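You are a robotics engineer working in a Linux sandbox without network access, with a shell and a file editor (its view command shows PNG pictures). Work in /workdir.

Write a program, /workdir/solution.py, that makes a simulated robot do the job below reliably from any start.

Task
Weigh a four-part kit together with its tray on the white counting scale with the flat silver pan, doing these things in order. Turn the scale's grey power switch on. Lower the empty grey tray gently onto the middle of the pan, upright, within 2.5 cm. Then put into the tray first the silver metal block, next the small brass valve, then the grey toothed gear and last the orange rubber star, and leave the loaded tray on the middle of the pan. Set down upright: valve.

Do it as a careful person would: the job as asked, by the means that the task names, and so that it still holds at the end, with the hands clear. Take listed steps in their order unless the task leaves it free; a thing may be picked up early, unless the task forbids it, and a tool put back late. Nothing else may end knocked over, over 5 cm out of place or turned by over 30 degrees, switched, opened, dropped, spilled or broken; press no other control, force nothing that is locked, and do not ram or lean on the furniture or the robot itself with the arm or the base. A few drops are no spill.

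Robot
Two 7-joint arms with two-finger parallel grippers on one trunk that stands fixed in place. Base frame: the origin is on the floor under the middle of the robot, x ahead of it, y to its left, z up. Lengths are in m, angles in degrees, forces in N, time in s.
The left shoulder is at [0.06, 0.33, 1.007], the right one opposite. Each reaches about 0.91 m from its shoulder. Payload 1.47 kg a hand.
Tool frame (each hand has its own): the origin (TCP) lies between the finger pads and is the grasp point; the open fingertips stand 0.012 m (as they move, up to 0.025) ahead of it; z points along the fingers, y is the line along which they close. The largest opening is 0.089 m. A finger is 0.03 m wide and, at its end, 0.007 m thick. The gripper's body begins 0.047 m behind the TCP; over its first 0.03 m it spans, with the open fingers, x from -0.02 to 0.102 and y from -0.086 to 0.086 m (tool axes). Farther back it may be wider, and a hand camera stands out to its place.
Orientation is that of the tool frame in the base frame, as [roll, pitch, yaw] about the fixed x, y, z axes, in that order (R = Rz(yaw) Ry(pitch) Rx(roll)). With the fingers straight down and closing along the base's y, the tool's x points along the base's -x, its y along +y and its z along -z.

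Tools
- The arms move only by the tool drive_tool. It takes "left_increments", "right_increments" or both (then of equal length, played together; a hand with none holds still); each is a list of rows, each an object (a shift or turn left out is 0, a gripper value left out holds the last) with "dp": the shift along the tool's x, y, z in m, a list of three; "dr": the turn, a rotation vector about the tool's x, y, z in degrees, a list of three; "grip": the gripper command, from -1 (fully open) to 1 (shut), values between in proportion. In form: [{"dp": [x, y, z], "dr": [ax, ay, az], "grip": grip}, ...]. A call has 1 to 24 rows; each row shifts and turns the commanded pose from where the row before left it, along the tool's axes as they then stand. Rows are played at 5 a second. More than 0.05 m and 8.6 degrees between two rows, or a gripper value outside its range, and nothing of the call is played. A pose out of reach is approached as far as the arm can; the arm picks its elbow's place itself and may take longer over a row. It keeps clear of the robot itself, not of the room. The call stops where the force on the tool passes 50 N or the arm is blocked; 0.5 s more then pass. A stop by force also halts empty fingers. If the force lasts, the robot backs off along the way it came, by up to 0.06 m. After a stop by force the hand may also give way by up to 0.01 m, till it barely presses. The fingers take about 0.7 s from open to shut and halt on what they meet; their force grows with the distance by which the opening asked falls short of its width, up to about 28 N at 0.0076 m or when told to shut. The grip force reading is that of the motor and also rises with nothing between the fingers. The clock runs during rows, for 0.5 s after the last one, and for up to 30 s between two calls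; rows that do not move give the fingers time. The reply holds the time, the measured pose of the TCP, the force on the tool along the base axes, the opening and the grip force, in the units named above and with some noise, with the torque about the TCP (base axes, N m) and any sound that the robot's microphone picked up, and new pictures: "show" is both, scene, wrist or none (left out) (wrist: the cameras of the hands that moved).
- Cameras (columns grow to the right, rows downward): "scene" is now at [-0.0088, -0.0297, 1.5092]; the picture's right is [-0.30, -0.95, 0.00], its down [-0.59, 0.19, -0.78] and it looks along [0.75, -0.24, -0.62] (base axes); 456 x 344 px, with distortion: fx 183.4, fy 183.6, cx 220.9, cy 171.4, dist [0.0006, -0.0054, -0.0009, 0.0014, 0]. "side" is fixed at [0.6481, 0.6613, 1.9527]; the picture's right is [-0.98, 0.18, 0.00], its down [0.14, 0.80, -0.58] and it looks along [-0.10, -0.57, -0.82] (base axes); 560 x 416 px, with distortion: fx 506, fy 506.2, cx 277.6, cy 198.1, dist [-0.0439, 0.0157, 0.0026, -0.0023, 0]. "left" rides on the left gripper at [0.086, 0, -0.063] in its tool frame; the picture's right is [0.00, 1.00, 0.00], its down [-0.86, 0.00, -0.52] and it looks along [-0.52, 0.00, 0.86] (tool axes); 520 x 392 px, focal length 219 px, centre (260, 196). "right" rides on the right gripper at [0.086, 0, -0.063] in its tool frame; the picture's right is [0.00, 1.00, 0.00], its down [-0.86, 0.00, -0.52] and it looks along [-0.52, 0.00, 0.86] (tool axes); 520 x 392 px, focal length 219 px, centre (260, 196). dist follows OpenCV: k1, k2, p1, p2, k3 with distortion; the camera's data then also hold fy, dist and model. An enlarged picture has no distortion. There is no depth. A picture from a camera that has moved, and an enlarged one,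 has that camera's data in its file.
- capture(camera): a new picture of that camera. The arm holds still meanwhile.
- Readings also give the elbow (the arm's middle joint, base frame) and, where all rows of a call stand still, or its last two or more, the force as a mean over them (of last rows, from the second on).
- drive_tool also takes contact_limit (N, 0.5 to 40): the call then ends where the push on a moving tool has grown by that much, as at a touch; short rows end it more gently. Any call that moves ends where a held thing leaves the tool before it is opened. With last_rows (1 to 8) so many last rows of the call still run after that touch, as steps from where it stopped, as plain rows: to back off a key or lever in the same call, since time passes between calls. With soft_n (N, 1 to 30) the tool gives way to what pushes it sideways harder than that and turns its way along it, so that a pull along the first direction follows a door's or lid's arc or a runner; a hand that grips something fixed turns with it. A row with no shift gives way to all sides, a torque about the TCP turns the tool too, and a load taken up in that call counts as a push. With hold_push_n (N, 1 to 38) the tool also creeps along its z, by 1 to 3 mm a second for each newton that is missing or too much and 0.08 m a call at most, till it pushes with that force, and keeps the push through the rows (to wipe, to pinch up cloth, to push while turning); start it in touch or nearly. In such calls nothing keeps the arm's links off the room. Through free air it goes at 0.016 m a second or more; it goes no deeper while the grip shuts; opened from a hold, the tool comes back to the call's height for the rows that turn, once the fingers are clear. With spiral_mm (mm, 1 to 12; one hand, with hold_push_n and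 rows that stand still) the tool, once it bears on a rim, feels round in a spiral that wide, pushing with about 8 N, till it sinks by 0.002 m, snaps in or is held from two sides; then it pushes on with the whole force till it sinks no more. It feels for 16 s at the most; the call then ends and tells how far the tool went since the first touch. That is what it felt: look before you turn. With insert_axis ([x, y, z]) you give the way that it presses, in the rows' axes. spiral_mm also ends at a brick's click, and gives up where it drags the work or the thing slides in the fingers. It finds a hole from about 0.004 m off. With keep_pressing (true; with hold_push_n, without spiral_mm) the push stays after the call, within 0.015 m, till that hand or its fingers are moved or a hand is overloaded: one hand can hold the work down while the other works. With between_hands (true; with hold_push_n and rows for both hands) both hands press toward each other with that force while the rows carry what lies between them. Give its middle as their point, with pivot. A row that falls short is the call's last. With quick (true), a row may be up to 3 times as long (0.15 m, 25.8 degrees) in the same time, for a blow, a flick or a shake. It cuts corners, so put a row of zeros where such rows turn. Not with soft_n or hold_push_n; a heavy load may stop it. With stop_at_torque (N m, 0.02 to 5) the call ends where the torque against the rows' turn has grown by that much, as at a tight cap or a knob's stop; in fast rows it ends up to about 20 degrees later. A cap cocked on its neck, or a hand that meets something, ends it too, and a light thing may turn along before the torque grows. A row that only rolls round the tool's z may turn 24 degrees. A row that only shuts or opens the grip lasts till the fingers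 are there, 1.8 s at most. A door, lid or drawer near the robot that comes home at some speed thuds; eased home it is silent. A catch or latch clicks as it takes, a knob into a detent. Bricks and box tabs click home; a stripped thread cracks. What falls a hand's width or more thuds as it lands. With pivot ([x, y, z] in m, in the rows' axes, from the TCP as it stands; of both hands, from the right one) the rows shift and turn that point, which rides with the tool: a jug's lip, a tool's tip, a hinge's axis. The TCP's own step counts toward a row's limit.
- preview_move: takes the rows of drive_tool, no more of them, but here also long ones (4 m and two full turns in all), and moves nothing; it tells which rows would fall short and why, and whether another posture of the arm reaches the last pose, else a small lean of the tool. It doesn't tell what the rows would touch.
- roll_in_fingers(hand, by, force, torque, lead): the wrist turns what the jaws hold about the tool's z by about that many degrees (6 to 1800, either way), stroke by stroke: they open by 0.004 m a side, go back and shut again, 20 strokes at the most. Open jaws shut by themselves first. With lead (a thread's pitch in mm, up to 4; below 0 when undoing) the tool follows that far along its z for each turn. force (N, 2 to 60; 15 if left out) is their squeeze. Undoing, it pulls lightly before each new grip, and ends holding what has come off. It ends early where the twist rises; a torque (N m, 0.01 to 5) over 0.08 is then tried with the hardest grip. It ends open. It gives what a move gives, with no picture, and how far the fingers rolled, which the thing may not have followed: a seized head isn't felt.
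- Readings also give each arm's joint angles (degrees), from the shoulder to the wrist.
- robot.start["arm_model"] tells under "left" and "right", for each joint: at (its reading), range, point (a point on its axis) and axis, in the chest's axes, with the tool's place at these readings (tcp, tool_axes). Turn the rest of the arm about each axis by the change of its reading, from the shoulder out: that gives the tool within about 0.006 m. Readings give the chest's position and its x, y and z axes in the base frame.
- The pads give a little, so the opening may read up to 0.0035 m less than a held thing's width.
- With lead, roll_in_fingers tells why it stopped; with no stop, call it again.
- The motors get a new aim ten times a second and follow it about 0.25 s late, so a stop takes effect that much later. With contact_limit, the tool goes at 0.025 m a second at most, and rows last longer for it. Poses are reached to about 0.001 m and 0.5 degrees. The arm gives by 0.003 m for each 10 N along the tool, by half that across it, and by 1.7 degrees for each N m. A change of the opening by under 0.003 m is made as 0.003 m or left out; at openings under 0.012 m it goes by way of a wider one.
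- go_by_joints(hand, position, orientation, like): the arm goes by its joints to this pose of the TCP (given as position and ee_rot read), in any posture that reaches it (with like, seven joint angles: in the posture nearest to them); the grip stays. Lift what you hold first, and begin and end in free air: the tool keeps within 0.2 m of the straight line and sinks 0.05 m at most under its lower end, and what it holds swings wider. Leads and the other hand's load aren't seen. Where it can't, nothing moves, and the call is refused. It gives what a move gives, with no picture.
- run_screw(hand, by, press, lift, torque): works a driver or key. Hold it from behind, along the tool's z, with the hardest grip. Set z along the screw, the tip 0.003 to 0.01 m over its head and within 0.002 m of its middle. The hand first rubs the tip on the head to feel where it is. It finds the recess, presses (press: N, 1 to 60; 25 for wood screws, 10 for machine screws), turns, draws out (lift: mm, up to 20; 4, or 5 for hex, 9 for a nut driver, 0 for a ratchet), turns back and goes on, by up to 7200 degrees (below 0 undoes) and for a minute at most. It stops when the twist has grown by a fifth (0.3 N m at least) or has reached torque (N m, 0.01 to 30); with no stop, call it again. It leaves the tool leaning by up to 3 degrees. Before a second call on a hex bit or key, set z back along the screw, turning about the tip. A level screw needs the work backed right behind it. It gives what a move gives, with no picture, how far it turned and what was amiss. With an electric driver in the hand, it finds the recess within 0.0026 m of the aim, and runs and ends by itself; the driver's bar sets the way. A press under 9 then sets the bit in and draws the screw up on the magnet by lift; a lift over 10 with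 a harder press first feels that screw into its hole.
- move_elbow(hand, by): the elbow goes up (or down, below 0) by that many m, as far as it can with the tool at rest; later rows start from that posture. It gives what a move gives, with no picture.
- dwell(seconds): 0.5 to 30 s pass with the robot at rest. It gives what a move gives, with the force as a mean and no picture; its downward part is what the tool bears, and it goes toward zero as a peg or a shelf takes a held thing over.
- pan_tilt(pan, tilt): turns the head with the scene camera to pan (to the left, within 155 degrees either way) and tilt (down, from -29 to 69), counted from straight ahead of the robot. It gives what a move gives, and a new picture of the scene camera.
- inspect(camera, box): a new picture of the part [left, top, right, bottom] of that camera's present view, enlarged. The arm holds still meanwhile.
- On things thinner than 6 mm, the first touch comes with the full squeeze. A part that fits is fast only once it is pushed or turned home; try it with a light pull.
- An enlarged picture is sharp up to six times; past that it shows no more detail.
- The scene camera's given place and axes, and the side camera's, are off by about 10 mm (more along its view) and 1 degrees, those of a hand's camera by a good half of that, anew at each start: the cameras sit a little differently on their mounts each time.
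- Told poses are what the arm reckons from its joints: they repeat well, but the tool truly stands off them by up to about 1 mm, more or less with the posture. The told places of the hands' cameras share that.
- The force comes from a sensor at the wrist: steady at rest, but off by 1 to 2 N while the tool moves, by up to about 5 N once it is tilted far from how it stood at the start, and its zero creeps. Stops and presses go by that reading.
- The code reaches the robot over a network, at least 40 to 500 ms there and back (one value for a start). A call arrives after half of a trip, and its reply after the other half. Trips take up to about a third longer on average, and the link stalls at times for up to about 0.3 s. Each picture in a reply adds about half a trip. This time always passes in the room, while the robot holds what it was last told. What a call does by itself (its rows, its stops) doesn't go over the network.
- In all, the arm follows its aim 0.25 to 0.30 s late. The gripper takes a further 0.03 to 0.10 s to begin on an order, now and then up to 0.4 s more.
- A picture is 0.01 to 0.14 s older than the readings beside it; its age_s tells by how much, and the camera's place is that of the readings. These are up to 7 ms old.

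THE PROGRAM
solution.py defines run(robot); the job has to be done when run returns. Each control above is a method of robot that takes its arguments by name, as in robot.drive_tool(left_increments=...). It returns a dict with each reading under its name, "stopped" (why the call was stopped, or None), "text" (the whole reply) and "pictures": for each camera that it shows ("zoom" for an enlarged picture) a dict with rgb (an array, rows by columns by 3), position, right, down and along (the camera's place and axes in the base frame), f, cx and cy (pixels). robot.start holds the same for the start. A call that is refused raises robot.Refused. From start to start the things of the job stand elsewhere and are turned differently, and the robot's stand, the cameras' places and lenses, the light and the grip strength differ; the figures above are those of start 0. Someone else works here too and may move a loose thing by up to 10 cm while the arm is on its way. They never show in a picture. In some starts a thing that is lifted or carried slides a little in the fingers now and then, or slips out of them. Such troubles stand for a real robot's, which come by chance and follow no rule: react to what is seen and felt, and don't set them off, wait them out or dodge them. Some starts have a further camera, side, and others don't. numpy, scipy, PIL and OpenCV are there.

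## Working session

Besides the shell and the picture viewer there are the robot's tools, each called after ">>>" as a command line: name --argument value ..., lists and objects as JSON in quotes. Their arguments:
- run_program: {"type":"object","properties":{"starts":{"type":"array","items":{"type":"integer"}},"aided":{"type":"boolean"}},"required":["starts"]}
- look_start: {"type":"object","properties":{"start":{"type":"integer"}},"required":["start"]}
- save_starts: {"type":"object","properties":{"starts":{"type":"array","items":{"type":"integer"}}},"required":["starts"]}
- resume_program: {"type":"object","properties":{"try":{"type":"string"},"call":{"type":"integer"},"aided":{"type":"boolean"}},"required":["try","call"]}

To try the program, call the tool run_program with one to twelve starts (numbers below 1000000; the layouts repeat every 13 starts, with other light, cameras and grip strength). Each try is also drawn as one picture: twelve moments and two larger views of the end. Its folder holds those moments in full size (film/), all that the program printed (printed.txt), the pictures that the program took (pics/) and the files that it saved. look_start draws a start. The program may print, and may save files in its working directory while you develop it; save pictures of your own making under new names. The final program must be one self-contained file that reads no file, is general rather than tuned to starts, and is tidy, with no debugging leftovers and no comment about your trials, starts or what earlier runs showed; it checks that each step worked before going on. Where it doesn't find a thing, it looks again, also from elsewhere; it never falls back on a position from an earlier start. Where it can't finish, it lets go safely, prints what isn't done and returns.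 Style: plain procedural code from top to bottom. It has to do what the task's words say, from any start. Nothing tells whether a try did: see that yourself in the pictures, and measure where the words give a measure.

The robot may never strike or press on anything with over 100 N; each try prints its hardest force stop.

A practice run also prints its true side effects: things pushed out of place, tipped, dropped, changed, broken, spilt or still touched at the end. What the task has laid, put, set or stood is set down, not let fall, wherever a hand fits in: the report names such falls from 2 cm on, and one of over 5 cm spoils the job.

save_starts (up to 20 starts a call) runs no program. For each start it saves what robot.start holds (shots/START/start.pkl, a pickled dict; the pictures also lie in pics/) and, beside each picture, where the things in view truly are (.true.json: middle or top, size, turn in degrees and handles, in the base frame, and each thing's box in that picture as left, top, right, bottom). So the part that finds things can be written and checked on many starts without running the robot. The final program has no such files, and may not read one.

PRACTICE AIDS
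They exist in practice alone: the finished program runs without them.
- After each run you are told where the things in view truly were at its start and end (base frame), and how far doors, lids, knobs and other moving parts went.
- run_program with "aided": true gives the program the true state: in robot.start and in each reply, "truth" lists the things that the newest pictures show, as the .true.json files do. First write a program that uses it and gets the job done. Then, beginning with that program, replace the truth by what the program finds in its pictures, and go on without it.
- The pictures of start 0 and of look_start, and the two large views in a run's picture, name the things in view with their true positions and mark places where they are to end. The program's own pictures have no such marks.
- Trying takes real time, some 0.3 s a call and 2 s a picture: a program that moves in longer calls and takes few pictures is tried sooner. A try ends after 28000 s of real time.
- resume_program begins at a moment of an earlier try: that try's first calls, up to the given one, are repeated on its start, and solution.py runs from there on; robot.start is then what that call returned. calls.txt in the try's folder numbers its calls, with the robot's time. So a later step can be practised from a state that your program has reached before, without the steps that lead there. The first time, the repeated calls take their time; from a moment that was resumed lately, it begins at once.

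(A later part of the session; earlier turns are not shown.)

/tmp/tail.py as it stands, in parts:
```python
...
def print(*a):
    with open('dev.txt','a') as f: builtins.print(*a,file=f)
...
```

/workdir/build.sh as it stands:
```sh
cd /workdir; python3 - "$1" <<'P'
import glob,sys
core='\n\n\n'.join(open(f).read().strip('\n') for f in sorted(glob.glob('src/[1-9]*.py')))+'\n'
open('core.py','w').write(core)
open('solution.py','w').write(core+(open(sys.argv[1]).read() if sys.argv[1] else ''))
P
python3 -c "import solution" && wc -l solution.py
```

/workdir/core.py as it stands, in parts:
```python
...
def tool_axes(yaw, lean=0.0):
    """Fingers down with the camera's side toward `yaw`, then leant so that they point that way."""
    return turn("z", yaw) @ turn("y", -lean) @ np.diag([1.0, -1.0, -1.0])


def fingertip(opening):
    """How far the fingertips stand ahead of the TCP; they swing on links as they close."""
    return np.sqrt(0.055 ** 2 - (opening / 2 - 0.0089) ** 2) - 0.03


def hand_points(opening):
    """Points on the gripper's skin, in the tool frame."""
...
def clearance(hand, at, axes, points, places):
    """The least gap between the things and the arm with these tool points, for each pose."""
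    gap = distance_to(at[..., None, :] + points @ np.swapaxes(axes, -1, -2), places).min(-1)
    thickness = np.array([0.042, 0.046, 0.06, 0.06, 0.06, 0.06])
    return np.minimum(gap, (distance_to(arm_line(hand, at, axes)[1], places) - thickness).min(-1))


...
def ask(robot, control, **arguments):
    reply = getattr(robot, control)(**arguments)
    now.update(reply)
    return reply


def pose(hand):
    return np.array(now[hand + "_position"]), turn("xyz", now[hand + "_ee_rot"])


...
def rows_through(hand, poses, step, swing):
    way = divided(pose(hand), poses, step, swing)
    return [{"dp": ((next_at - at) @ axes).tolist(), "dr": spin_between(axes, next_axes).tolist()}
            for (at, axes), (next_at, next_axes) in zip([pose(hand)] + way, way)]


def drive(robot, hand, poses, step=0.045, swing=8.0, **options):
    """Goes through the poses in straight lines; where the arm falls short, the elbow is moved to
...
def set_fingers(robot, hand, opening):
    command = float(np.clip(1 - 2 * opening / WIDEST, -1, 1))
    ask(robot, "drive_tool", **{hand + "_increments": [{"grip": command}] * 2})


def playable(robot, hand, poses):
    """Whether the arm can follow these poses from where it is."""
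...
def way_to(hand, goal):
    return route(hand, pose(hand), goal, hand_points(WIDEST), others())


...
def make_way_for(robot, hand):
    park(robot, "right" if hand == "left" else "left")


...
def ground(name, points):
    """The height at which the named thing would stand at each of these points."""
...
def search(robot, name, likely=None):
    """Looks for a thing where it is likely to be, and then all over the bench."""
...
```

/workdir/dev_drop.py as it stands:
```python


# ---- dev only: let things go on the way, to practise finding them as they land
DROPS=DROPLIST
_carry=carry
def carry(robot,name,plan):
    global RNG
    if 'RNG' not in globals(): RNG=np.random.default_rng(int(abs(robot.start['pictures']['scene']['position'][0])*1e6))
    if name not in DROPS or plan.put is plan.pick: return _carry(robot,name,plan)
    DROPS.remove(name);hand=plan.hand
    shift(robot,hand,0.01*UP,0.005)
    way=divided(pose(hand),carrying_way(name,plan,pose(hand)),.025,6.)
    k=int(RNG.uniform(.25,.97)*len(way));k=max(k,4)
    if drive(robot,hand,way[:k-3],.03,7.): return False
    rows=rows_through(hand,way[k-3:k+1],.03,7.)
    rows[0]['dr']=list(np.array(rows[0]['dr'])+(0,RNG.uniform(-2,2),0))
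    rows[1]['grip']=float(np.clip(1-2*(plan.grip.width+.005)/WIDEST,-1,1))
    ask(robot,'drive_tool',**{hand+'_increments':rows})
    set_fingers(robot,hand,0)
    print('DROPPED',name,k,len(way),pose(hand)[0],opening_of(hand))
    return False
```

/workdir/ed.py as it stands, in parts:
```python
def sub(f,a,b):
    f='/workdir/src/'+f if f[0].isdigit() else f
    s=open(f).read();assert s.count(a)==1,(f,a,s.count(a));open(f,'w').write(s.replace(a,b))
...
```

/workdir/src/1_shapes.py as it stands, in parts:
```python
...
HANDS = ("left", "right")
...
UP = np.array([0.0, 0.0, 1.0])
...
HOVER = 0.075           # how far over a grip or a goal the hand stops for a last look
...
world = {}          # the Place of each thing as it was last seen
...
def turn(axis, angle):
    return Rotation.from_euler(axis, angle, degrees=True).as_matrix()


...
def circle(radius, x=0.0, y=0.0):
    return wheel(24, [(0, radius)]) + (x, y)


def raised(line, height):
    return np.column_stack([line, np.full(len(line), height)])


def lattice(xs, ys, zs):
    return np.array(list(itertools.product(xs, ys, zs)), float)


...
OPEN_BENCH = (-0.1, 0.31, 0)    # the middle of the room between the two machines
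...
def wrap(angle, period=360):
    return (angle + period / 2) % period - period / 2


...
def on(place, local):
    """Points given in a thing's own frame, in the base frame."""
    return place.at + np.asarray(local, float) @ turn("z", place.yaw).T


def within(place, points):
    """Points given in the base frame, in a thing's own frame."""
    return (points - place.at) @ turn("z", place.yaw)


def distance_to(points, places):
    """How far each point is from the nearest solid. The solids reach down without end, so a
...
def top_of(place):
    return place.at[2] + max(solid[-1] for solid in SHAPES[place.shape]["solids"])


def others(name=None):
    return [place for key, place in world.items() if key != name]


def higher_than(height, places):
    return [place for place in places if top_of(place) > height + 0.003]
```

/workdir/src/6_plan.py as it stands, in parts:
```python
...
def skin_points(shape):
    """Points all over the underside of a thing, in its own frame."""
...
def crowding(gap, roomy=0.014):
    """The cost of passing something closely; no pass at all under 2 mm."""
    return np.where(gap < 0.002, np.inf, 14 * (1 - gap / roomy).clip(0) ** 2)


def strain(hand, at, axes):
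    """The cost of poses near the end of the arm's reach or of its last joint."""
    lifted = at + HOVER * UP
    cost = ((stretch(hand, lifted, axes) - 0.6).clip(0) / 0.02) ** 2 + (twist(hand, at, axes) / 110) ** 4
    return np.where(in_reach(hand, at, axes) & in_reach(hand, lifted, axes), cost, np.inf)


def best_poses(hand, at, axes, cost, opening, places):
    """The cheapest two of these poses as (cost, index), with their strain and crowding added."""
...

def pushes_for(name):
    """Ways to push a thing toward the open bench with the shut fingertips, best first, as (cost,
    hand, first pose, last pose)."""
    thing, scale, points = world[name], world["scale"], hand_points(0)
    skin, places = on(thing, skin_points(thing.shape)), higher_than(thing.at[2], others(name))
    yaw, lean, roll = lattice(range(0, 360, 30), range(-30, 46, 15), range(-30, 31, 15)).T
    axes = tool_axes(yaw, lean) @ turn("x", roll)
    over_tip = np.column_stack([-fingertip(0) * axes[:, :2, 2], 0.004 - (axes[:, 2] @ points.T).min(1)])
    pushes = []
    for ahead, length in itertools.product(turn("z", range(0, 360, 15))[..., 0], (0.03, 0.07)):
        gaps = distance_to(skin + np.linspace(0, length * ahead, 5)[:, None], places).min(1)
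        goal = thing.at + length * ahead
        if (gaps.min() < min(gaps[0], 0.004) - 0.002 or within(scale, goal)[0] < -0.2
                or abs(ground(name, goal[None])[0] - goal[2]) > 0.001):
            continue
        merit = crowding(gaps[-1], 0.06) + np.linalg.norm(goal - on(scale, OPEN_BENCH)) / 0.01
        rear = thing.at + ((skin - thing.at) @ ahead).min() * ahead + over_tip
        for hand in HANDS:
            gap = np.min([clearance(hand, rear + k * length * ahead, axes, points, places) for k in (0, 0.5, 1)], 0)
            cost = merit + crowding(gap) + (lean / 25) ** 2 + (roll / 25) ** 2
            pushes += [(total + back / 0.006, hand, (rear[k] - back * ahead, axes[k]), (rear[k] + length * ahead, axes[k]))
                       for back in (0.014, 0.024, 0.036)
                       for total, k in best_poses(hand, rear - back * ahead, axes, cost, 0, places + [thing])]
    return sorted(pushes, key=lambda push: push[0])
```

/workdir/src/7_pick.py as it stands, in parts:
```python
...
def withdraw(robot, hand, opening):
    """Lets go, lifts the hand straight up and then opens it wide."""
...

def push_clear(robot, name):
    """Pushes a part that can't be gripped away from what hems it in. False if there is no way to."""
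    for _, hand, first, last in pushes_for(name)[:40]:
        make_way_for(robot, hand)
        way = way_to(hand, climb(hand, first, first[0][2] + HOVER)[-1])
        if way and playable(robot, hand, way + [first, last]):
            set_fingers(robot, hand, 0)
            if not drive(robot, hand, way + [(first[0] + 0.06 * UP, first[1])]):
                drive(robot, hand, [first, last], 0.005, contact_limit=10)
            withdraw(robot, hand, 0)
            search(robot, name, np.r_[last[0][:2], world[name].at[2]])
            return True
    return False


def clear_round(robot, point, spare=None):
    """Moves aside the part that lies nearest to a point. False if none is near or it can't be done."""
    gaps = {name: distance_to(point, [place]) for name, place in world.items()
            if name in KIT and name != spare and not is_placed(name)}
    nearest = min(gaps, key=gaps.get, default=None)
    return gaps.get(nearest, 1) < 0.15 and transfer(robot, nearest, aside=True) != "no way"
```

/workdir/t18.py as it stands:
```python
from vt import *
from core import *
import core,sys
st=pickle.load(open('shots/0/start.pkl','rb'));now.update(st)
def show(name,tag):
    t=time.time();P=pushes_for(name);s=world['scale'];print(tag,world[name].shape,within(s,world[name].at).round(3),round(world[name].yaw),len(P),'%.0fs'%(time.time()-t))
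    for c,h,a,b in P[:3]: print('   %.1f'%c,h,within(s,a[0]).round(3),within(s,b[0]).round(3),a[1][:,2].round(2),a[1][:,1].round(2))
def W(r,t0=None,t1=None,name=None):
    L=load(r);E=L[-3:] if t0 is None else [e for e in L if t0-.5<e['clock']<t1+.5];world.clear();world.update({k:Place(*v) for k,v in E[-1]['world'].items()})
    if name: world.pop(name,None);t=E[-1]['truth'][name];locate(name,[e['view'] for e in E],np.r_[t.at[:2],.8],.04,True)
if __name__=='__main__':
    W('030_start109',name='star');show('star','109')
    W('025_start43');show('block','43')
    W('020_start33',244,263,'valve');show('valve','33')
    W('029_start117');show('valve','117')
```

```bash
cd /workdir && cat src/3_vision.py src/4_find.py dev_log.py vt.py
```

```text
# ---------------------------------------------------------------- pictures

CAMERA = np.array([0.086, 0.0, -0.063])     # a hand camera's place in the tool frame
GAZE = np.array([-0.38, 0.0, 0.925])        # the middle of what it sees past the fingers
mounts = {}                                 # each hand camera's measured shift and turn


def as_view(picture, camera):
    """A picture with its camera's data and a mask of where it shows the room, not the hand."""
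    view = dict(camera=camera, rgb=picture["rgb"], position=np.array(picture["position"]),
                axes=np.column_stack([picture[key] for key in ("right", "down", "along")]),
                lens=np.array([[picture["f"], 0, picture["cx"] - 0.5],
                               [0, picture.get("fy", picture["f"]), picture["cy"] - 0.5], [0, 0, 1]]),
                mask=np.ones(picture["rgb"].shape[:2], np.uint8))
    if "dist" in picture:
        view["rgb"] = cv2.undistort(view["rgb"], view["lens"], np.array(picture["dist"]))
    if camera in HANDS:
        at, axes = pose(camera)
        points = hand_points(opening_of(camera))
        x, y, z = points.T
        points = points[(z > -0.065) & (x < 0.03) & (abs(y) >= opening_of(camera) / 2)]
        for side in (1, -1):
            pixels = project(view, at + points[side * points[:, 1] > 0] @ axes.T)
            cv2.fillConvexPoly(view["mask"], cv2.convexHull(pixels.astype(np.int32)), 0)
        view["mask"][-30:] = 0
        view["mask"] = cv2.erode(view["mask"], np.ones((21, 21), np.uint8))
    return view


def camera_pose(view, mount=None):
    mount = mounts.get(view["camera"], np.zeros(6)) if mount is None else mount
    return (view["position"] + view["axes"] @ mount[:3],
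            view["axes"] @ Rotation.from_rotvec(mount[3:]).as_matrix())


def project(view, points):
    position, axes = camera_pose(view)
    pixels = (points - position) @ axes @ view["lens"].T
    return pixels[..., :2] / pixels[..., 2:].clip(1e-3)


def sampled(view, image, points):
    """The image's values where the view shows these points, and 0 where it doesn't."""
    x, y = np.moveaxis(project(view, points).round().clip(-1, image.shape[::-1]).astype(int), -1, 0)
    return np.pad(image * view["mask"], (0, 1))[y, x]


def flattened(view, corner, across, down, size):
    """The picture redrawn on a plane, pixel (i, j) at corner + i * across + j * down, and a mask
    of where it is seen."""
    position, axes = camera_pose(view)
    to_picture = view["lens"] @ axes.T @ np.column_stack([across, down, corner - position])
    image = cv2.warpPerspective(view["rgb"], to_picture, size, flags=cv2.WARP_INVERSE_MAP | cv2.INTER_CUBIC,
                                borderMode=cv2.BORDER_REPLICATE)
    seen = cv2.warpPerspective(view["mask"], to_picture, size, flags=cv2.WARP_INVERSE_MAP)
    depth = to_picture[2, 0] * np.arange(size[0]) + to_picture[2, 1] * np.arange(size[1])[:, None]
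    return image, (seen > 0) & (depth + to_picture[2, 2] > 0.02)


def photograph(robot, camera):
    return as_view(ask(robot, "capture", camera=camera)["pictures"][camera], camera)


def look_at(robot, hand, target, eye, yaw):
    """A view of the target from as near to `eye` and `yaw` as the hand can go, or None."""
    inward = (SHOULDER[hand] - eye) * (1, 1, 0) / np.linalg.norm((SHOULDER[hand] - eye)[:2])
    options = lattice(np.arange(-0.12, 0.36, 0.04), np.arange(-120, 121, 20), np.arange(0, 71, 10))
    eyes = eye + options[:, :1] * inward
    axes = tool_axes(yaw + options[:, 1], options[:, 2])
    at = eyes - axes @ CAMERA
    sight = (target - eyes) / np.linalg.norm(target - eyes, axis=1, keepdims=True)
    askew = np.degrees(np.arccos(((axes @ GAZE) * sight).sum(1).clip(-1, 1)))
    cost = abs(options[:, 0]) / 0.04 + abs(options[:, 1]) / 30 + (askew / 12) ** 2 + (options[:, 2] / 45) ** 4
    usable = (askew < 30) & in_reach(hand, at, axes, 0.31) & (at[:, 2] > BENCH + 0.09)
    usable &= clearance(hand, at, axes, hand_points(WIDEST), others()) > 0.04
    if usable.any():
        make_way_for(robot, hand)
    for k in [k for k in np.argsort(cost) if usable[k]][:12]:
        way = way_to(hand, (at[k], axes[k]))
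        if way and playable(robot, hand, way):
            drive(robot, hand, way)
            view = photograph(robot, hand)
            ease_arm(robot, hand)
            return view
    return None


def landmarks(view):
    """Rays to the corners and marks in a view, in the camera's axes, and their descriptions."""
    position, axes = camera_pose(view)
    corner, steps = np.r_[position[:2] - 0.4, BENCH + 0.02], 0.0008 * np.eye(3)[:2]
    image, seen = flattened(view, corner, *steps, (1000, 1000))
    sift = cv2.SIFT_create(1200, contrastThreshold=0.02, enable_precise_upscale=True)
    found = sift.detect(image, cv2.erode(seen.astype(np.uint8), np.ones((11, 11), np.uint8)))
    upright = {p.pt: cv2.KeyPoint(*p.pt, p.size, 0, p.response, p.octave) for p in found if p.size < 12}
    found, descriptions = sift.compute(image, list(upright.values()))
    rays = (corner + np.array([p.pt for p in found]).reshape(-1, 2) @ steps - position) @ axes
    return rays / np.linalg.norm(rays, axis=1, keepdims=True), descriptions


def calibrate(views):
    """Measures how the hand cameras truly sit: rays to the same mark must meet. False if the
    views share too few marks for that."""
    marks = [landmarks(view) for view in views]
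    pairs, rays = [], []
    for i, j in itertools.combinations(range(len(views)), 2):
        apart = np.linalg.norm(views[i]["position"] - views[j]["position"])
        if 0.03 < apart < 0.5 and min(len(marks[i][0]), len(marks[j][0])) > 1:
            for best, second in cv2.BFMatcher().knnMatch(marks[i][1], marks[j][1], k=2):
                if best.distance < 0.75 * second.distance:
                    pairs.append((i, j))
                    rays.append((marks[i][0][best.queryIdx], marks[j][0][best.trainIdx]))
    if len(pairs) < 100:
        return False
    pairs, rays = np.array(pairs), np.array(rays)

    def misses(values, keep):
        mount = dict(zip(HANDS, values.reshape(2, 6)))
        positions, axes = map(np.array, zip(*[camera_pose(v, mount[v["camera"]]) for v in views]))
        a, b = np.einsum("nkij,nkj->kni", axes[pairs[keep]], rays[keep])
        base = positions[pairs[keep, 1]] - positions[pairs[keep, 0]]
        spread = np.sqrt((np.cross(a, base) ** 2 + np.cross(b, base) ** 2).sum(1))
        return (np.cross(a, b) * base).sum(1) / spread

    values = np.zeros(12)
    for limit in (0.04, 0.015, 0.005):
        keep = abs(misses(values, slice(None))) < limit
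        values = least_squares(lambda v: np.r_[misses(v, keep), 0.1 * v], values, loss="cauchy",
                               f_scale=limit / 4, x_scale=0.01).x
    mounts.update(zip(HANDS, values.reshape(2, 6)))
    return True



# ---------------------------------------------------------------- finding things

def colour_share(view, colour, points):
    """The share of each row of points at which the picture shows this colour."""
    red, green, blue = cv2.split(cv2.blur(view["rgb"], (3, 3)).astype(np.float32) + 10)
    bright = np.maximum(0.85 * green, 1.15 * np.median(green[view["mask"] > 0]))
    shown = {"white": (np.minimum(red, blue) > bright) & (red < 1.2 * green),
             "teal": (green > 1.2 * red) & (blue > 1.12 * red) & (blue < 1.15 * green),
             "blue": (blue > 1.25 * green) & (blue > 1.5 * red),
             "red": red > 1.35 * green,
             "brass": (np.minimum(red, green) > 1.2 * blue) & (red > green) & (red < 1.45 * green)}[colour]
    return sampled(view, shown, points).mean(-1)


def rough_scale(views):
    """The scale's place to a few centimetres, from the colours of the whole work place."""
    best, spread = np.array([0.55, 0, 0]), np.array([0.55, 0.85, 90])
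    for counts in ((29, 43, 37), (9, 9, 9), (9, 9, 9)):
        trials = best + spread * lattice(*[np.linspace(-1, 1, count) for count in counts])
        feet, scores = trials * (1, 1, 0) + BENCH * UP, np.zeros(len(trials))
        for colour, weight, points in WORK_PLACE:
            points = feet[:, None] + points @ turn("z", -trials[:, 2])
            scores += weight * np.mean([colour_share(view, colour, points) for view in views], 0)
        best, spread = trials[scores.argmax()], 2.8 * spread / (np.array(counts) - 1)
    return Sighting(scores.max() / 2.6, Place("scale", feet[scores.argmax()], best[2]))


def edge_field(view, corner, step, size):
    """The edges of a picture redrawn on a level plane, as their doubled direction with a length
    of about 1 on any clear edge, be it faint or strong."""
    image, seen = flattened(view, corner, (step, 0, 0), (0, step, 0), size)
    if not seen.any():
        return None
    image = cv2.GaussianBlur(np.sqrt(image.astype(np.float32) + 10), (0, 0), 0.7)
    dx, dy = cv2.Scharr(image, -1, 1, 0) / 32, cv2.Scharr(image, -1, 0, 1) / 32
    power = (dx * dx + dy * dy).sum(2)
    level = cv2.dilate(power, np.ones((3, 3))) + 3 * np.median(power[seen]) + 0.001
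    return np.dstack([(dx * dx - dy * dy).sum(2), 2 * (dx * dy).sum(2)]) * (seen / level)[..., None]


def edge_points(lines, step):
    """Points along closed lines, each with the line's doubled normal direction and a weight."""
    rows = []
    for corners in lines:
        sides = np.roll(corners, -1, 0) - corners
        lengths = np.linalg.norm(sides, axis=1)
        for corner, side, length in zip(corners, sides, lengths):
            count = int(2 * length / step) + 1
            rows += [(*(corner + side * (k + 0.5) / count), np.radians(2 * heading(side) + 180),
                      length / count / np.sqrt(lengths.sum())) for k in range(count)]
    return np.array(rows)


def stencil(points, yaw, step, half):
    """The edge field that an outline with this yaw would give."""
    pixels = points[:, :2] @ turn("z", yaw)[:2, :2].T / step + half
    angle = points[:, 2] + np.radians(2 * yaw)
    value = np.column_stack([np.cos(angle), np.sin(angle)]) * points[:, 3:]
    image = np.zeros((2 * half + 1, 2 * half + 1, 2), np.float32)
    for corner in ((0, 0), (0, 1), (1, 0), (1, 1)):
        cell = pixels.astype(int) + corner
        np.add.at(image, (cell[:, 1], cell[:, 0]), value * (1 - abs(pixels - cell)).prod(1, keepdims=True))
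    return image


def radius_of(shape):
    return max(np.linalg.norm(np.vstack(lines), axis=1).max() for _, *lines in SHAPES[shape]["outlines"])


def grid_steps(shape):
    """How far apart the places and the yaws are that a search for the shape tries first."""
    step = 0.001 + radius_of(shape) / 80
    return step, np.degrees(1.5 * step / radius_of(shape))


def match(shape, views, middle, cells, step, yaws):
    """How well the shape fits the pictures for each yaw and each place on a level grid round
    `middle`, as [yaw, y, x]; 1 is just enough. Each outline is judged by the views that show it best."""
    outlines = [(height, edge_points(lines, step)) for height, *lines in SHAPES[shape]["outlines"]]
    half = int(radius_of(shape) / step) + 2
    corner, size = middle - (half + cells) * step * np.array([1, 1, 0]), (2 * (half + cells) + 1,) * 2
    fields = {height: [edge_field(view, corner + height * UP, step, size) for view in views]
              for height in dict(outlines)}
    witnesses = int(np.clip((len(views) + 1) // 2, 1, 3))
    scores = np.zeros((len(yaws), 2 * cells + 1, 2 * cells + 1), np.float32)
    for (k, yaw), (height, points) in itertools.product(enumerate(yaws), outlines):
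        image = stencil(points, yaw, step, half)
        fits = [cv2.matchTemplate(edges, image, cv2.TM_CCORR)
                for edges in fields[height] if edges is not None]
        scores[k] += np.sort(fits, 0)[-witnesses:].sum(0)
    scores /= witnesses * sum(points[:, 3].sum() for _, points in outlines) * SHAPES[shape]["least"]
    return scores


def best_fit(shape, views, middle, reach, step, yaws, weight=None):
    """The best place on the grid, taken as the middle of its peak. `weight` may rate the places."""
    cells = round(reach / step)
    scores = match(shape, views, middle, cells, step, yaws)
    if weight:
        ys, xs = np.nonzero(scores.max(0) > 0.8)
        scores[:, ys, xs] *= weight(middle + step * np.column_stack([xs - cells, ys - cells, 0 * xs]))
    peak = np.array(np.unravel_index(scores.argmax(), scores.shape))
    top = np.argwhere(scores >= scores.max() - 0.1 * abs(scores.max()))
    top = top[(abs(top - peak) <= 3).all(1)]
    k, y, x = np.average(top, 0, scores[tuple(top.T)] - 0.9 * abs(scores.max()) + 1e-6)
    at = middle + step * np.array([x - cells, y - cells, 0])
    return Sighting(scores.max(), Place(shape, at, np.interp(k, range(len(yaws)), yaws)))


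def refined(place, views):
    """The place measured on ever finer grids."""
    step, swing = grid_steps(place.shape)
    while step > 0.001:
        yaws = place.yaw + swing * np.linspace(-1, 1, 9 if SHAPES[place.shape]["repeat"] else 1)
        place = best_fit(place.shape, views, place.at, 3 * step, step / 2, yaws).place
        step, swing = step / 2, swing / 2
    return place


def fit_near(place, views, reach):
    """The best fit within the reach and a few degrees of where a thing is thought to be."""
    step, swing = grid_steps(place.shape)
    return best_fit(place.shape, views, place.at, reach, step, place.yaw + swing * np.arange(-4, 5))


def is_hard_to_see(place):
    """Whether a single close view can't be trusted: the thing lies askew, or such a view has missed
    it here before, though it was then found again."""
    return is_askew(place.shape) or any(np.linalg.norm(place.at - foot) < 0.005 for foot in missed)


def is_there(place, view):
    """Whether as much of a thing as a close view can show is still in its place."""
    points = np.vstack([raised(edge_points(lines, 0.002)[:, :2], height)
                        for height, *lines in SHAPES[place.shape]["outlines"]])
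    in_sight = sampled(view, view["mask"], on(place, points)).mean()
    if in_sight < 0.1 or fit_near(place, [view], 0.003).score > 0.55 * in_sight or is_hard_to_see(place):
        return True
    missed.append(place.at)
    return False


def neighbours(name):
    """What a thing can neither be inside nor, where it has a deck, be under."""
    return [place for key, place in world.items() if key != name and (name in KIT or key in MACHINES)]


def ground(name, points):
    """The height at which the named thing would stand at each of these points."""
    height = np.full(len(points), BENCH)
    for place in neighbours(name):
        half_x, half_y, top = SHAPES[place.shape].get("deck", (0, 0, 0))
        over = (abs(within(place, points)[:, :2]) < (half_x, half_y)).all(1)
        height[over] = np.maximum(height[over], place.at[2] + top)
    return height


def likelihood(name, shape, views, feet):
    """A weight for each of the feet: 0 unless the thing has ground and room there and shows its
    colour, and a little over 1 where it was last."""
    colour, top = SHAPES[shape].get("colour"), SHAPES[shape]["solids"][0][-1]
    middle, face = (0.6 * top, 0.6 * top) if is_askew(shape) else (0.012, top)
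    possible = abs(ground(name, feet) - feet[:, 2]) < 0.001
    possible &= distance_to(feet + middle * UP, neighbours(name)) > 0.005
    if colour:
        points = feet[:, None] + raised(circle(0.011)[::3], face)
        possible &= sum(colour_share(view, colour, points) > 0.2 for view in views) > 0
    if name in world and world[name].shape == shape:
        return np.where(np.linalg.norm(feet - world[name].at, axis=1) < 0.006, 1.2, possible)
    return possible


def locate(name, views, around, reach=0.13, leaning=False):
    """Looks for a thing round a point, on all that it may lie on and in each way that it may lie
    flat, or else lean. Notes its place if it is found."""
    span = np.linspace(-reach, reach, 41)
    levels = sorted(set(ground(name, around + lattice(span, span, [0]))), key=lambda z: abs(z - around[2]))
    shapes = WAYS_TO_LEAN.get(name, []) if leaning else WAYS_TO_LIE.get(name, [name])
    best = Sighting(1.0, None)
    for level, shape in itertools.product(levels, shapes):
        step, swing = grid_steps(shape)
        yaws = np.arange(0, SHAPES[shape]["repeat"] or 1, swing)
        seen = best_fit(shape, views, np.r_[around[:2], level], reach, step, yaws,
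                        partial(likelihood, name, shape, views))
        best = max(best, seen, key=lambda sighting: sighting.score)
        if best.score > 1.15 and (shape == shapes[-1] or not leaning):
            break
    if best.place:
        world[name] = refined(best.place, views)
    return best.place is not None




# ---- dev only: logging against the truth (the truth is not used for control)
import pickle,time,builtins
TRUE={};LOG=[];TILT={}
def print(*a):
    with open('dev.txt','a') as f: builtins.print(*a,file=f)
NAMES={'valve block':'block','poppet valve':'valve','hardened pump gear':'gear','coupling spider':'star','counting tray':'tray'}
def eat(r):
    for t in r.get('truth') or []:
        n=NAMES.get(t['name'])
        if n and 'centre' in t:
            TRUE[n]=Place(n,np.array(t['centre'][:2]+[t['foot_top_z'][0]]),t['yaw']+{'tray':90,'star':9}.get(n,0));TILT[n]=t['tilt']
        if t['name']=='scale pan' and 'top' in t:
            s=TRUE['scale']=Place('scale',np.array(t['top'][:2]+[.8]),t['yaw']+90)
            TRUE['tester']=Place('tester',on(s,(.04,.66,0)),s.yaw)
def off(p,n=None):
    t=TRUE.get(n or p.shape)
    if not t: return str(within(world['scale'],p.at).round(3))+' %.0f'%p.yaw
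    rep=SHAPES[p.shape]['repeat'] or 1e-9
    return '%.0f,%.0f,%.0f/%.0f'%(*(1000*(p.at-t.at)),(p.yaw-t.yaw+rep/2)%rep-rep/2)+(' TILT %d'%TILT[n] if TILT.get(n,0)>3 else '')
_ask=ask
def ask(robot,control,**a):
    r=_ask(robot,control,**a)
    if r['pictures']: eat(r)
    h=a.get('hand') or('left' if 'left_increments' in a else 'right')
    if control in('drive_tool','go_by_joints','move_elbow'):
        with open('joints.txt','a') as f: builtins.print(r['clock'],h[0],control[0],np.round(r[h+'_position'],3),np.round(r[h+'_ee_rot']).astype(int),np.round(r[h+'_joint angles']).astype(int),np.round(r[h+'_elbow'],2),r[h+'_opening'],r[h+'_finger_force'],r[h+'_ft_force'],file=f)
    if control=='go_by_joints' or(control=='drive_tool' and 'out of reach' in r['text']): print('   ARM',r['clock'],control,h[0],np.round(r[h+'_joint angles']).astype(int),r[h+'_position'])
    heard=[l for l in r['text'].split('\n') if l.startswith('heard')]
    if r['stopped'] or heard:
        print('   stop',r['clock'],h[0],str(r['stopped']).split('hand):')[-1][:30],heard or '',r[h+'_position'],r[h+'_ft_force'],r[h+'_opening'])
    return r
_as_view=as_view
def as_view(p,c):
    v=_as_view(p,c);LOG.append(dict(view=v,clock=now['clock'],truth={k:tuple(x) for k,x in TRUE.items()},tilt=dict(TILT),world={k:tuple(x) for k,x in world.items()},tool=pose(c) if c in HANDS else None,opening=now.get(c+'_opening')));return v
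SCORES=[]
_best_fit=best_fit
def best_fit(shape,views,middle,reach,step,yaws,allowed=None):
    r=_best_fit(shape,views,middle,reach,step,yaws,allowed)
    if allowed: SCORES.append('%.2f'%r.score)
    return r
_locate=locate
def locate(name,views,around,reach=.13,leaning=False):
    SCORES.clear();t=time.time();r=_locate(name,views,around,reach,leaning)
    print('   see',now['clock'],name,len(views),' '.join(SCORES),(world[name].shape*(world[name].shape!=name)+' '+off(world[name],name)) if r else 'NOT FOUND','%.0fs'%(time.time()-t));return r
_fit_near=fit_near
def fit_near(p,views,reach):
    r=_fit_near(p,views,reach);print('   near',now['clock'],p.shape,'%.2f'%r.score,'of %.2f'%np.mean([sampled(v,v['mask'],on(p,np.vstack([raised(edge_points(l,.002)[:,:2],h) for h,*l in SHAPES[p.shape]['outlines']]))).mean() for v in views]),'%.0fmm'%(1000*np.linalg.norm(r.place.at-p.at)));return r
_survey=survey
def survey(robot):
    _survey(robot);print('survey',[n+' '+off(world[n],n) for n in MACHINES])
_choose=choose_plan
def choose_plan(robot,name,aside):
    t=time.time();p,w=_choose(robot,name,aside)
    if p: print(now['clock'],name,p.hand,'cost %.1f open %.3f lean %.0f'%(p.cost,p.opening,np.degrees(np.arcsin(p.pick[1][2,0]))),'twist %.0f %.0f'%(twist(p.hand,*p.pick),twist(p.hand,*p.put)),within(world['scale'],p.goal.at).round(3),'%.1fs'%(time.time()-t))
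    else: print(name,'no plan')
    return p,w
_pick=pick_up
def pick_up(robot,name,plan):
    r=_pick(robot,name,plan);print('   grip',r,opening_of(plan.hand),now[plan.hand+'_finger_force'],'put z %.4f'%plan.put[0][2]);return r
_run=run
def run(robot):
    now.update(robot.start);eat(robot.start)
    try:_run(robot)
    finally:
        print('mounts',{k:(v*[1000,1000,1000,57.3,57.3,57.3]).round(1).tolist() for k,v in mounts.items()})
        pickle.dump(dict(log=LOG,mounts=mounts),open('log.pkl','wb'))
def playable(robot, hand, poses):
    rows = rows_through(hand, poses, 2.0, 100.0)
    try: t=robot.preview_move(**{hand + "_increments": rows})["text"]
    except robot.Refused as e: print('   refused',len(rows),e);return False
    if "fall short" in t: print('   short',hand[0],len(rows),t[t.find('(row'):][:50].replace('\n',' '))
    return "fall short" not in t
# offline vision tests on logs
import pickle,sys,time,numpy as np,glob
import core as S
LOGS={0:'008_start0',1:'009_start1',2:'009_start2',3:'009_start3',5:'009_start5',**{k:'013_start%d'%k for k in(4,6,7,8,9,10,11,12)}}
def load(d):
    D=pickle.load(open('runs/%s/log.pkl'%LOGS.get(d,d),'rb'));S.mounts.clear();S.mounts.update(D['mounts'])
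    for e in D['log']: e['truth']={k:S.Place(*v) for k,v in e['truth'].items()}
    if isinstance(d,int):
        for e in D['log']:
            if 'star' in e['truth']: e['truth']['star']=e['truth']['star']._replace(yaw=e['truth']['star'].yaw+21)
    return D['log']
def survey_views(L):
    out=[e for e in L if e['clock']>0]
    n=next((i for i in range(1,len(out)) if i>=10 or(i>=7 and out[i]['clock']-out[i-1]['clock']>14 and out[i-1]['view']['camera']=='left')),len(out))
    return out[:n],out[n:]
def err(p,t):
    rep=S.SHAPES[p.shape]['repeat'] or 360
    return '%5.1f %5.1f %4.0f'%(*(1000*(p.at-t.at))[:2],(p.yaw-t.yaw+rep/2)%rep-rep/2 if rep<360 else 0)
```

```bash
cd /workdir && cat > t19.py <<'E'
from t18 import *
def dbg(name):
    thing, scale, points = world[name], world["scale"], hand_points(0)
    print({k:(v.shape,within(scale,v.at).round(3),round(wrap(v.yaw-scale.yaw))) for k,v in world.items()})
    skin, places = on(thing, skin_points(thing.shape)), higher_than(thing.at[2], others(name))
    yaw, lean, roll = lattice(range(0, 360, 30), range(-30, 46, 15), range(-30, 31, 15)).T
    axes = tool_axes(yaw, lean) @ turn("x", roll)
    over_tip = np.column_stack([-fingertip(0) * axes[:, :2, 2], 0.004 - (axes[:, 2] @ points.T).min(1)])
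    for a in range(0,360,15):
        ahead=turn('z',a+scale.yaw)[:,0];length=.05
        gaps = distance_to(skin + np.linspace(0, length * ahead, 5)[:, None], places).min(1)
        rear = thing.at + ((skin - thing.at) @ ahead).min() * ahead + over_tip
        o=[]
        for hand in HANDS:
            for back in (0,.014,.024):
                c=clearance(hand, rear - back * ahead, axes, points, places+[thing]*(back>0))
                ok=np.isfinite(strain(hand,rear-back*ahead,axes))
                o.append(c[ok].max() if ok.any() else -1)
        print(a,(1000*gaps).round(0),(1000*np.array(o)).round(0))
W('030_start109',name='star');dbg('star')
W('020_start33',244,263,'valve');dbg('valve')
E
python3 t19.py
```

```text
{'scale': ('scale', array([0., 0., 0.]), 0), 'tester': ('tester', array([0.041, 0.659, 0.   ]), 0), 'tray': ('tray', array([-0.001,  0.   ,  0.126]), 90), 'silencer': ('silencer', array([0.13 , 0.276, 0.   ]), 0), 'block': ('block', array([ 0.034, -0.033,  0.13 ]), -90), 'valve': ('valve', array([0.042, 0.047, 0.13 ]), -7), 'gear': ('gear', array([-0.03 ,  0.036,  0.13 ]), 10), 'star': ('leaning star 2', array([0.071, 0.201, 0.   ]), -106)}
0 [ -2.  -7. -11. -11. -15.] [29.  9. 19. -1.  5.  5.]
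15 [ -2. -10. -13. -20. -24.] [23. 10. 14. -2.  4.  2.]
30 [ -2. -13. -19. -25. -32.] [ 15.   5.   4. -10.  -7. -12.]
45 [ -2. -11. -20. -29. -38.] [  9.   0.  -7. -16. -15. -22.]
60 [ -2. -13. -24. -35. -41.] [  7.  -5. -13. -18. -20. -28.]
75 [ -2. -14. -23. -26. -29.] [  8.  -5. -14. -24. -30. -30.]
90 [ -2. -15. -16. -16. -16.] [  3. -11. -17. -29. -36. -35.]
105 [ -2. -13. -10.  -6.  -3.] [  1. -12. -18. -31. -40. -46.]
120 [ -2. -10.  -4.   3.   9.] [  3.  -9. -15. -29. -36. -45.]
135 [-2. -7.  1. 10. 19.] [  5.  -4.  -8. -33. -39. -43.]
150 [-2. -5.  5. 16. 27.] [  3.  -5.   0. -32. -39. -45.]
165 [-2. -3.  8. 20. 26.] [  1.  -6.  -1. -27. -34. -43.]
180 [-2. -0. 10. 13. 13.] [ -2.  -7.  -7. -27. -40. -56.]
195 [-2.  2.  7.  4.  0.] [ -8. -12. -14. -29. -50. -57.]
210 [ -2.   5.   1.  -5. -12.] [  -12.   -19.   -25.   -26.   -47. -1000.]
225 [ -2.   4.  -4. -13. -22.] [  -12.   -21.   -28.   -22.   -41. -1000.]
240 [ -2.   2.  -8. -19. -30.] [ -8. -15. -21. -14. -33. -61.]
255 [ -2.   1. -11. -23. -35.] [ -1.  -5.  -7.  -8. -18. -24.]
270 [ -2.   1. -12. -24. -37.] [  5.   3.   5.  -6. -13. -22.]
285 [ -2.   1. -11. -23. -35.] [13.  9. 15. -0. -1.  2.]
300 [ -2.   2.  -8. -19. -30.] [21.  8. 18. 15.  7. 13.]
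315 [ -2.   2.  -4. -13. -21.] [26. 10. 20.  9.  4. 13.]
330 [ -2.  -0.   1.  -5. -12.] [28.  9. 19. 12.  7. 17.]
345 [-2. -3. -4. -5. -2.] [27.  6. 16.  4.  4. 11.]
{'scale': ('scale', array([0., 0., 0.]), 0), 'tester': ('tester', array([0.044, 0.66 , 0.   ]), 0), 'tray': ('tray', array([-0.098, -0.31 ,  0.   ]), 0), 'silencer': ('silencer', array([0.132, 0.261, 0.   ]), 0), 'block': ('block', array([0.072, 0.422, 0.   ]), -140), 'gear': ('gear', array([-0.102,  0.193,  0.   ]), 15), 'star': ('star', array([-0.106,  0.39 ,  0.   ]), 58), 'valve': ('leaning valve 2', array([-0.166,  0.056,  0.   ]), 114)}
0 [ -4. -17. -29. -42. -54.] [31. 10. 19. 16.  8. 18.]
15 [ -4. -17. -29. -41. -53.] [30.  9. 18. 15.  3. 13.]
30 [ -4. -15. -26. -37. -48.] [30. 10. 20. 17.  3. 12.]
45 [ -4. -13. -22. -31. -40.] [29. 13. 22. 10.  5. 12.]
60 [ -4. -11. -17. -23. -29.] [22. 12. 20.  8.  3.  4.]
75 [ -4.  -9. -11. -14. -17.] [13.  8. 13.  2. -7. -4.]
90 [ -4. -10. -12. -10. -13.] [ 6. -1.  2.  1. -8. -8.]
105 [ -4.  -8. -12. -12. -12.] [  5.  -5.  -7.  -0. -12. -12.]
120 [-4. -5. -6. -5. -4.] [ -0.  -8. -12.  -5. -14. -13.]
135 [-4. -3. -1.  3.  6.] [ -8. -15. -22.  -9. -19. -26.]
150 [-4. -1.  3. 10. 18.] [-14. -23. -32. -15. -27. -35.]
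165 [-4.  1.  8. 18. 27.] [-15. -27. -36. -17. -27. -36.]
180 [-4.  3. 14. 23. 34.] [-14. -25. -35. -15. -25. -35.]
195 [-4.  6. 16. 22. 31.] [ -8. -19. -28.  -9. -22. -28.]
210 [-4.  6. 11. 14. 24.] [ -4. -15. -21. -10. -17. -22.]
225 [-4.  4.  6.  7. 16.] [ -3. -13. -17.  -9. -14. -17.]
240 [-4.  2.  2. -1.  6.] [ -3. -10. -12. -10. -10. -13.]
255 [ -4.  -1.  -1. -10.  -1.] [ -3. -12. -12. -10. -12. -12.]
270 [ -4.  -4.  -6.  -6. -10.] [ -3. -11. -10. -10. -12. -10.]
285 [ -4.  -8. -11. -14. -17.] [ 0. -2.  1. -3. -2.  1.]
300 [ -4. -11. -17. -23. -29.] [ 6.  4. 13.  3.  4. 13.]
315 [ -4. -13. -22. -31. -40.] [12.  9. 18.  9.  6. 15.]
330 [ -4. -15. -26. -37. -48.] [19.  8. 18. 16.  8. 18.]
345 [ -4. -17. -29. -41. -53.] [26. 10. 20. 15. 10. 19.]
```

```bash
cd /workdir && cat ed.py && cat sc2.py && python3 - <<'E'
from ed import *
s=open('src/6_plan.py').read()
i=s.index('def pushes_for')
s=s[:i]+'''def drags_for(name):
    """Ways to draw a thing toward the open bench under the shut fingertips, best first, as (cost,
    hand, the pose on its top, the shift)."""
    thing, scale = world[name], world["scale"]
    skin, places = on(thing, skin_points(thing.shape)), higher_than(thing.at[2], others(name))
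    yaw, lean, roll = lattice(range(0, 360, 30), range(-30, 31, 10), range(-20, 21, 10)).T
    axes = tool_axes(yaw, lean) @ turn("x", roll)
    at = thing.at + 0.7 * (top_of(thing) - thing.at[2]) * UP - fingertip(0) * axes[..., 2]
    drags = []
    for hand in HANDS:
        stance_cost = crowding(clearance(hand, at, axes, hand_points(0), places)) + (lean**2 + roll**2) / 400
        for by in np.vstack([raised(circle(length), 0) for length in (0.035, 0.07)]):
            gaps = distance_to(skin + np.linspace(0, by, 5)[:, None], places).min(1)
            goal = thing.at + by
            if (gaps.min() > min(gaps[0], 0) - 0.004 and within(scale, goal)[0] > -0.205
                    and abs(ground(name, goal[None])[0] - goal[2]) < 0.001):
                cost = crowding(gaps[-1], 0.06) + np.linalg.norm(goal - on(scale, OPEN_BENCH)) / 0.02
                drags += [(total, hand, (at[k], axes[k]), by)
                          for total, k in best_poses(hand, at + by, axes, cost + stance_cost, 0, places)]
    return sorted(drags, key=lambda drag: drag[0])
'''
open('src/6_plan.py','w').write(s)
s=open('src/7_pick.py').read()
i=s.index('def push_clear');j=s.index('def clear_round')
s=s[:i]+'''def drag_clear(robot, name):
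    """Draws a part that can't be gripped away from what hems it in. False if there is no way to."""
    for _, hand, (at, axes), by in drags_for(name)[:40]:
        make_way_for(robot, hand)
        way = way_to(hand, (at + HOVER * UP, axes))
        if way and playable(robot, hand, way + [(at, axes), (at + by, axes)]):
            set_fingers(robot, hand, 0)
            if not drive(robot, hand, way) and drive(robot, hand, [(at - 0.01 * UP, axes)], 0.004, contact_limit=3):
                rows = rows_through(hand, [(pose(hand)[0] + by, axes)], 0.004, 8.0)
                ask(robot, "drive_tool", **{hand + "_increments": rows}, hold_push_n=5)
            withdraw(robot, hand, 0)
            search(robot, name, world[name].at + by)
            return True
    return False


'''+s[j:]
open('src/7_pick.py','w').write(s)
sub('8_job.py','push_clear','drag_clear')
E
sh build.sh && sed -i 's/pushes_for/drags_for/; s/for c,h,a,b in P\[:3\].*/for c,h,a,b in P[:3]: print("   %.1f"%c,h,within(s,a[0]).round(3),(b@turn("z",s.yaw)).round(3),a[1][:,2].round(2),a[1][:,1].round(2))/' t18.py && python3 t18.py
```

```text
def sub(f,a,b):
    f='/workdir/src/'+f if f[0].isdigit() else f
    s=open(f).read();assert s.count(a)==1,(f,a,s.count(a));open(f,'w').write(s.replace(a,b))
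def put(f,start,end,new):
    f='/workdir/src/'+f
    s=open(f).read();i=s.index(start);j=s.index(end,i+1) if end else len(s);open(f,'w').write(s[:i]+new+s[j:])
# sc2.py run clock n_done "code" [drops]: scenario from the first picture at/after clock; prints the call to resume from
import sys,pickle,os
run,clock,n,code=sys.argv[1],float(sys.argv[2]),int(sys.argv[3]),sys.argv[4]
names=['tray','block','valve','gear','star'];D=pickle.load(open('runs/%s/log.pkl'%run,'rb'))
e=next(e for e in D['log'] if e['clock']>=clock-.01)
call=[int(l.split()[0]) for l in open('runs/%s/calls.txt'%run) if l[0].isdigit() and float(l.split()[1])<=e['clock']+.01][-1]
S=dict(mounts={k:v.tolist() for k,v in D['mounts'].items()},world={k:(v[0],v[1].tolist(),float(v[2])) for k,v in e['world'].items()},done=names[:n],do=code,arm={k:v for k,v in pickle.load(open('shots/0/start.pkl','rb')).items() if k in('arm_model','chest position')})
drop='\nDROPLIST=%s\n'%sys.argv[5]+open('dev_drop.py').read().replace("robot.start['pictures']['scene']['position'][0]","now['clock']") if len(sys.argv)>5 else ''
open('/tmp/tail.py','w').write(open('dev_log.py').read()+drop+'\nSCENARIO=%r\n'%S+open('dev_sc.py').read())
os.system('sh build.sh /tmp/tail.py');print('call',call,'clock',e['clock'],list(e['world']))
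1381 solution.py
109 leaning star 2 [0.071 0.201 0.   ] 254 14 0s
   11.5 left [0.058 0.207 0.044] [-0.061  0.035  0.   ] [ 0.53 -0.24 -0.81] [-0.73 -0.62 -0.3 ]
   11.8 left [0.061 0.209 0.045] [-0.061  0.035  0.   ] [ 0.4  -0.34 -0.85] [-0.81 -0.57 -0.15]
   13.5 left [0.058 0.207 0.044] [-0.05   0.049  0.   ] [ 0.53 -0.24 -0.81] [-0.73 -0.62 -0.3 ]
43 block on its side [0.141 0.238 0.   ] 84 52 0s
   15.6 left [0.137 0.24  0.059] [-0.068 -0.018  0.   ] [ 0.15 -0.09 -0.98] [-0.5  -0.87  0.  ]
   15.6 left [0.141 0.242 0.059] [-0.068 -0.018  0.   ] [ 0.   -0.17 -0.98] [ 0.   -0.98  0.17]
   16.3 left [0.141 0.238 0.059] [-0.07 -0.    0.  ] [ 0.  0. -1.] [ 0. -1.  0.]
33 leaning valve 2 [-0.166  0.056  0.   ] 114 26 0s
   22.5 left [-0.174  0.056  0.067] [-0.035  0.     0.   ] [ 0.34 -0.   -0.94] [-0.94  0.   -0.34]
   22.5 left [-0.177  0.054  0.065] [-0.035  0.     0.   ] [ 0.46  0.11 -0.88] [-0.76  0.57 -0.32]
   22.8 left [-0.174  0.056  0.067] [-0.034 -0.009  0.   ] [ 0.34 -0.   -0.94] [-0.94  0.   -0.34]
117 fallen valve [0.111 0.189 0.   ] 319 42 0s
   12.1 left [0.106 0.193 0.048] [-0.049  0.05   0.   ] [ 0.17 -0.17 -0.97] [0.98 0.03 0.17]
   12.4 left [0.105 0.196 0.047] [-0.049  0.05   0.   ] [ 0.21 -0.31 -0.93] [ 0.84 -0.42  0.34]
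   13.1 left [0.106 0.193 0.048] [-0.06   0.036  0.   ] [ 0.17 -0.17 -0.97] [0.98 0.03 0.17]
```

```bash
cd /workdir && cat dev_sc.py; tail -15 runs/030_start109/dev.txt; tail -8 runs/020_start33/dev.txt; tail -8 runs/025_start43/dev.txt; tail -12 runs/029_start117/dev.txt
```

```text
# ---- dev scenario: take up the state of an earlier try and arrange a part
import json
SC=SCENARIO
def topple(robot,name,yaw,h=.044):
    p=world[name];d=turn('z',yaw)@(1,0,0);hand=min(HANDS,key=lambda k:np.linalg.norm(p.at-SHOULDER[k]));make_way_for(robot,hand)
    ty=min((yaw+90,yaw-90),key=lambda a:abs(wrap(a-heading(p.at-SHOULDER[hand]))))
    g=(p.at-.032*d+(h+.02)*UP,tool_axes(ty,5));set_fingers(robot,hand,0.004)
    drive(robot,hand,way_to(hand,(g[0]+.05*UP,g[1]))+[g],.02);shift(robot,hand,.036*d,.004);withdraw(robot,hand,.004)
def run(robot):
    now.update(SC['arm']);now.update(robot.start);eat(robot.start)
    mounts.update({k:np.array(v) for k,v in SC['mounts'].items()});world.update({k:Place(v[0],np.array(v[1]),v[2]) for k,v in SC['world'].items()});set_down.update(SC['done'])
    try:
        exec(SC['do'])
        load_scale(robot);print('Done')
    except Trouble as t: print('Stopped',t)
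    finally: pickle.dump(dict(log=LOG,mounts=mounts),open('log.pkl','wb'))
   see 660.4 tray 3 1.94  -1,-1,1/0 1s
   see 660.4 block 3 2.00  -1,-1,1/-0 1s
   see 660.4 valve 3 1.83  -1,-1,1/-0 0s
   see 660.4 gear 3 2.01  -1,-1,1/3 0s
670.1 star left cost 4.2 open 0.065 lean 24 twist 20 26 [-0.033 -0.044  0.13 ] 21.4s
   see 677.8 star 1 2.26  -0,-0,0/-0 0s
   near 683.9 star 1.93 of 1.00 0mm
   grip True 0.0392 19.2 put z 0.9603
   stop 690.5 l  the held thing left the tool; ['heard: thud, thud'] [0.6951, 0.1275, 1.0239] [-0.4, 0.6, -0.2] 0.0
the star slipped out
   see 720.2 star 3 0.89 0.37 0.41 0.37 0.36 NOT FOUND 6s
   see 720.2 star 3 1.03 1.09 1.16 1.24 0.92 1.10 0.80 0.88 leaning star 3 -1,-2,0/-111 TILT 141 87s
star no plan
star no plan
Stopped no hand can take the star
   see 365.3 valve 3 0.56 0.73 0.80 0.80 0.79 0.80 NOT FOUND 18s
   see 404.8 valve 3 0.60 0.76 0.70 0.74 0.50 0.67 NOT FOUND 18s
   see 443.1 tray 3 2.03  -1,0,0/-0 1s
   see 443.1 valve 3 0.52 0.95 0.52 0.80 0.64 0.70 NOT FOUND 21s
   see 486.4 valve 3 0.51 0.71 0.55 0.72 0.45 0.67 NOT FOUND 14s
   see 523.1 valve 3 0.80 0.79 0.59 0.79 0.52 0.71 0.50 0.74 NOT FOUND 19s
Stopped: the valve was not found. Not done: switch, tray, block, valve, gear, star.
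mounts {'left': [-0.8, -8.3, -5.4, 0.5, 0.3, -0.4], 'right': [2.3, -0.4, 3.7, -0.1, -0.1, 0.4]}
DROPPED star 7 29 [0.6133 0.1719 1.0197] 0.0
the star slipped out
   see 509.4 valve 3 2.05  0,1,0/-0 0s
   see 509.4 star 3 1.90  -0,0,0/-18 TILT 180 1s
block no plan
block no plan
Stopped: no hand can take the block. Not done: block, valve, gear, star.
mounts {'left': [5.1, -2.6, 12.2, -0.1, 0.1, -0.2], 'right': [2.6, 2.5, 1.5, -0.2, -0.1, 0.2]}
473.3 block left cost 2.0 open 0.074 lean 0 twist -21 -14 [-0.1   0.29  0.  ] 3.6s
   see 484.4 block 1 1.58  -1,-1,0/-1 0s
   near 491.2 block 0.70 of 0.58 1mm
   grip True 0.0501 26.2 put z 0.8316
   stop 508.6 l  the force on the tool changed  [0.5777, 0.1893, 0.8317] [-0.3, 0.2, -2.4] 0.0501
   see 539.7 block 3 1.74  -1,-1,0/0 1s
   see 539.7 gear 3 2.55  -1,-1,0/3 0s
   see 539.7 star 3 2.48  -1,-1,0/-0 0s
valve no plan
STATE no way fallen valve [ 0.111  0.19  -0.009] tilt 91
valve no plan
Stopped no hand [ 0.111  0.19  -0.009] tilt 91
```

```bash
cd /workdir && grep -n "NOT FOUND\|slipped" runs/020_start33/dev.txt | head -5; python3 sc2.py 030_start109 720.2 4 "search(robot,'star',on(world['scale'],(.071,.201,0)))"; head -3 runs/030_start109/calls.txt; grep -c . runs/030_start109/calls.txt
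```

```text
36:the valve slipped out
38:   see 264.7 valve 3 0.69 0.76 0.60 0.78 0.49 0.70 NOT FOUND 18s
41:   see 311.9 valve 3 0.63 0.80 0.49 0.79 0.59 0.80 0.53 0.76 NOT FOUND 22s
42:   see 365.3 valve 3 0.56 0.73 0.80 0.80 0.79 0.80 NOT FOUND 18s
43:   see 404.8 valve 3 0.60 0.76 0.70 0.74 0.50 0.67 NOT FOUND 18s
1 7.0 s drive_tool
2 10.9 s drive_tool
3 12.0 s move_elbow
391Traceback (most recent call last):
  File "/workdir/sc2.py", line 5, in <module>
    e=next(e for e in D['log'] if e['clock']>=clock-.01)
StopIteration
```

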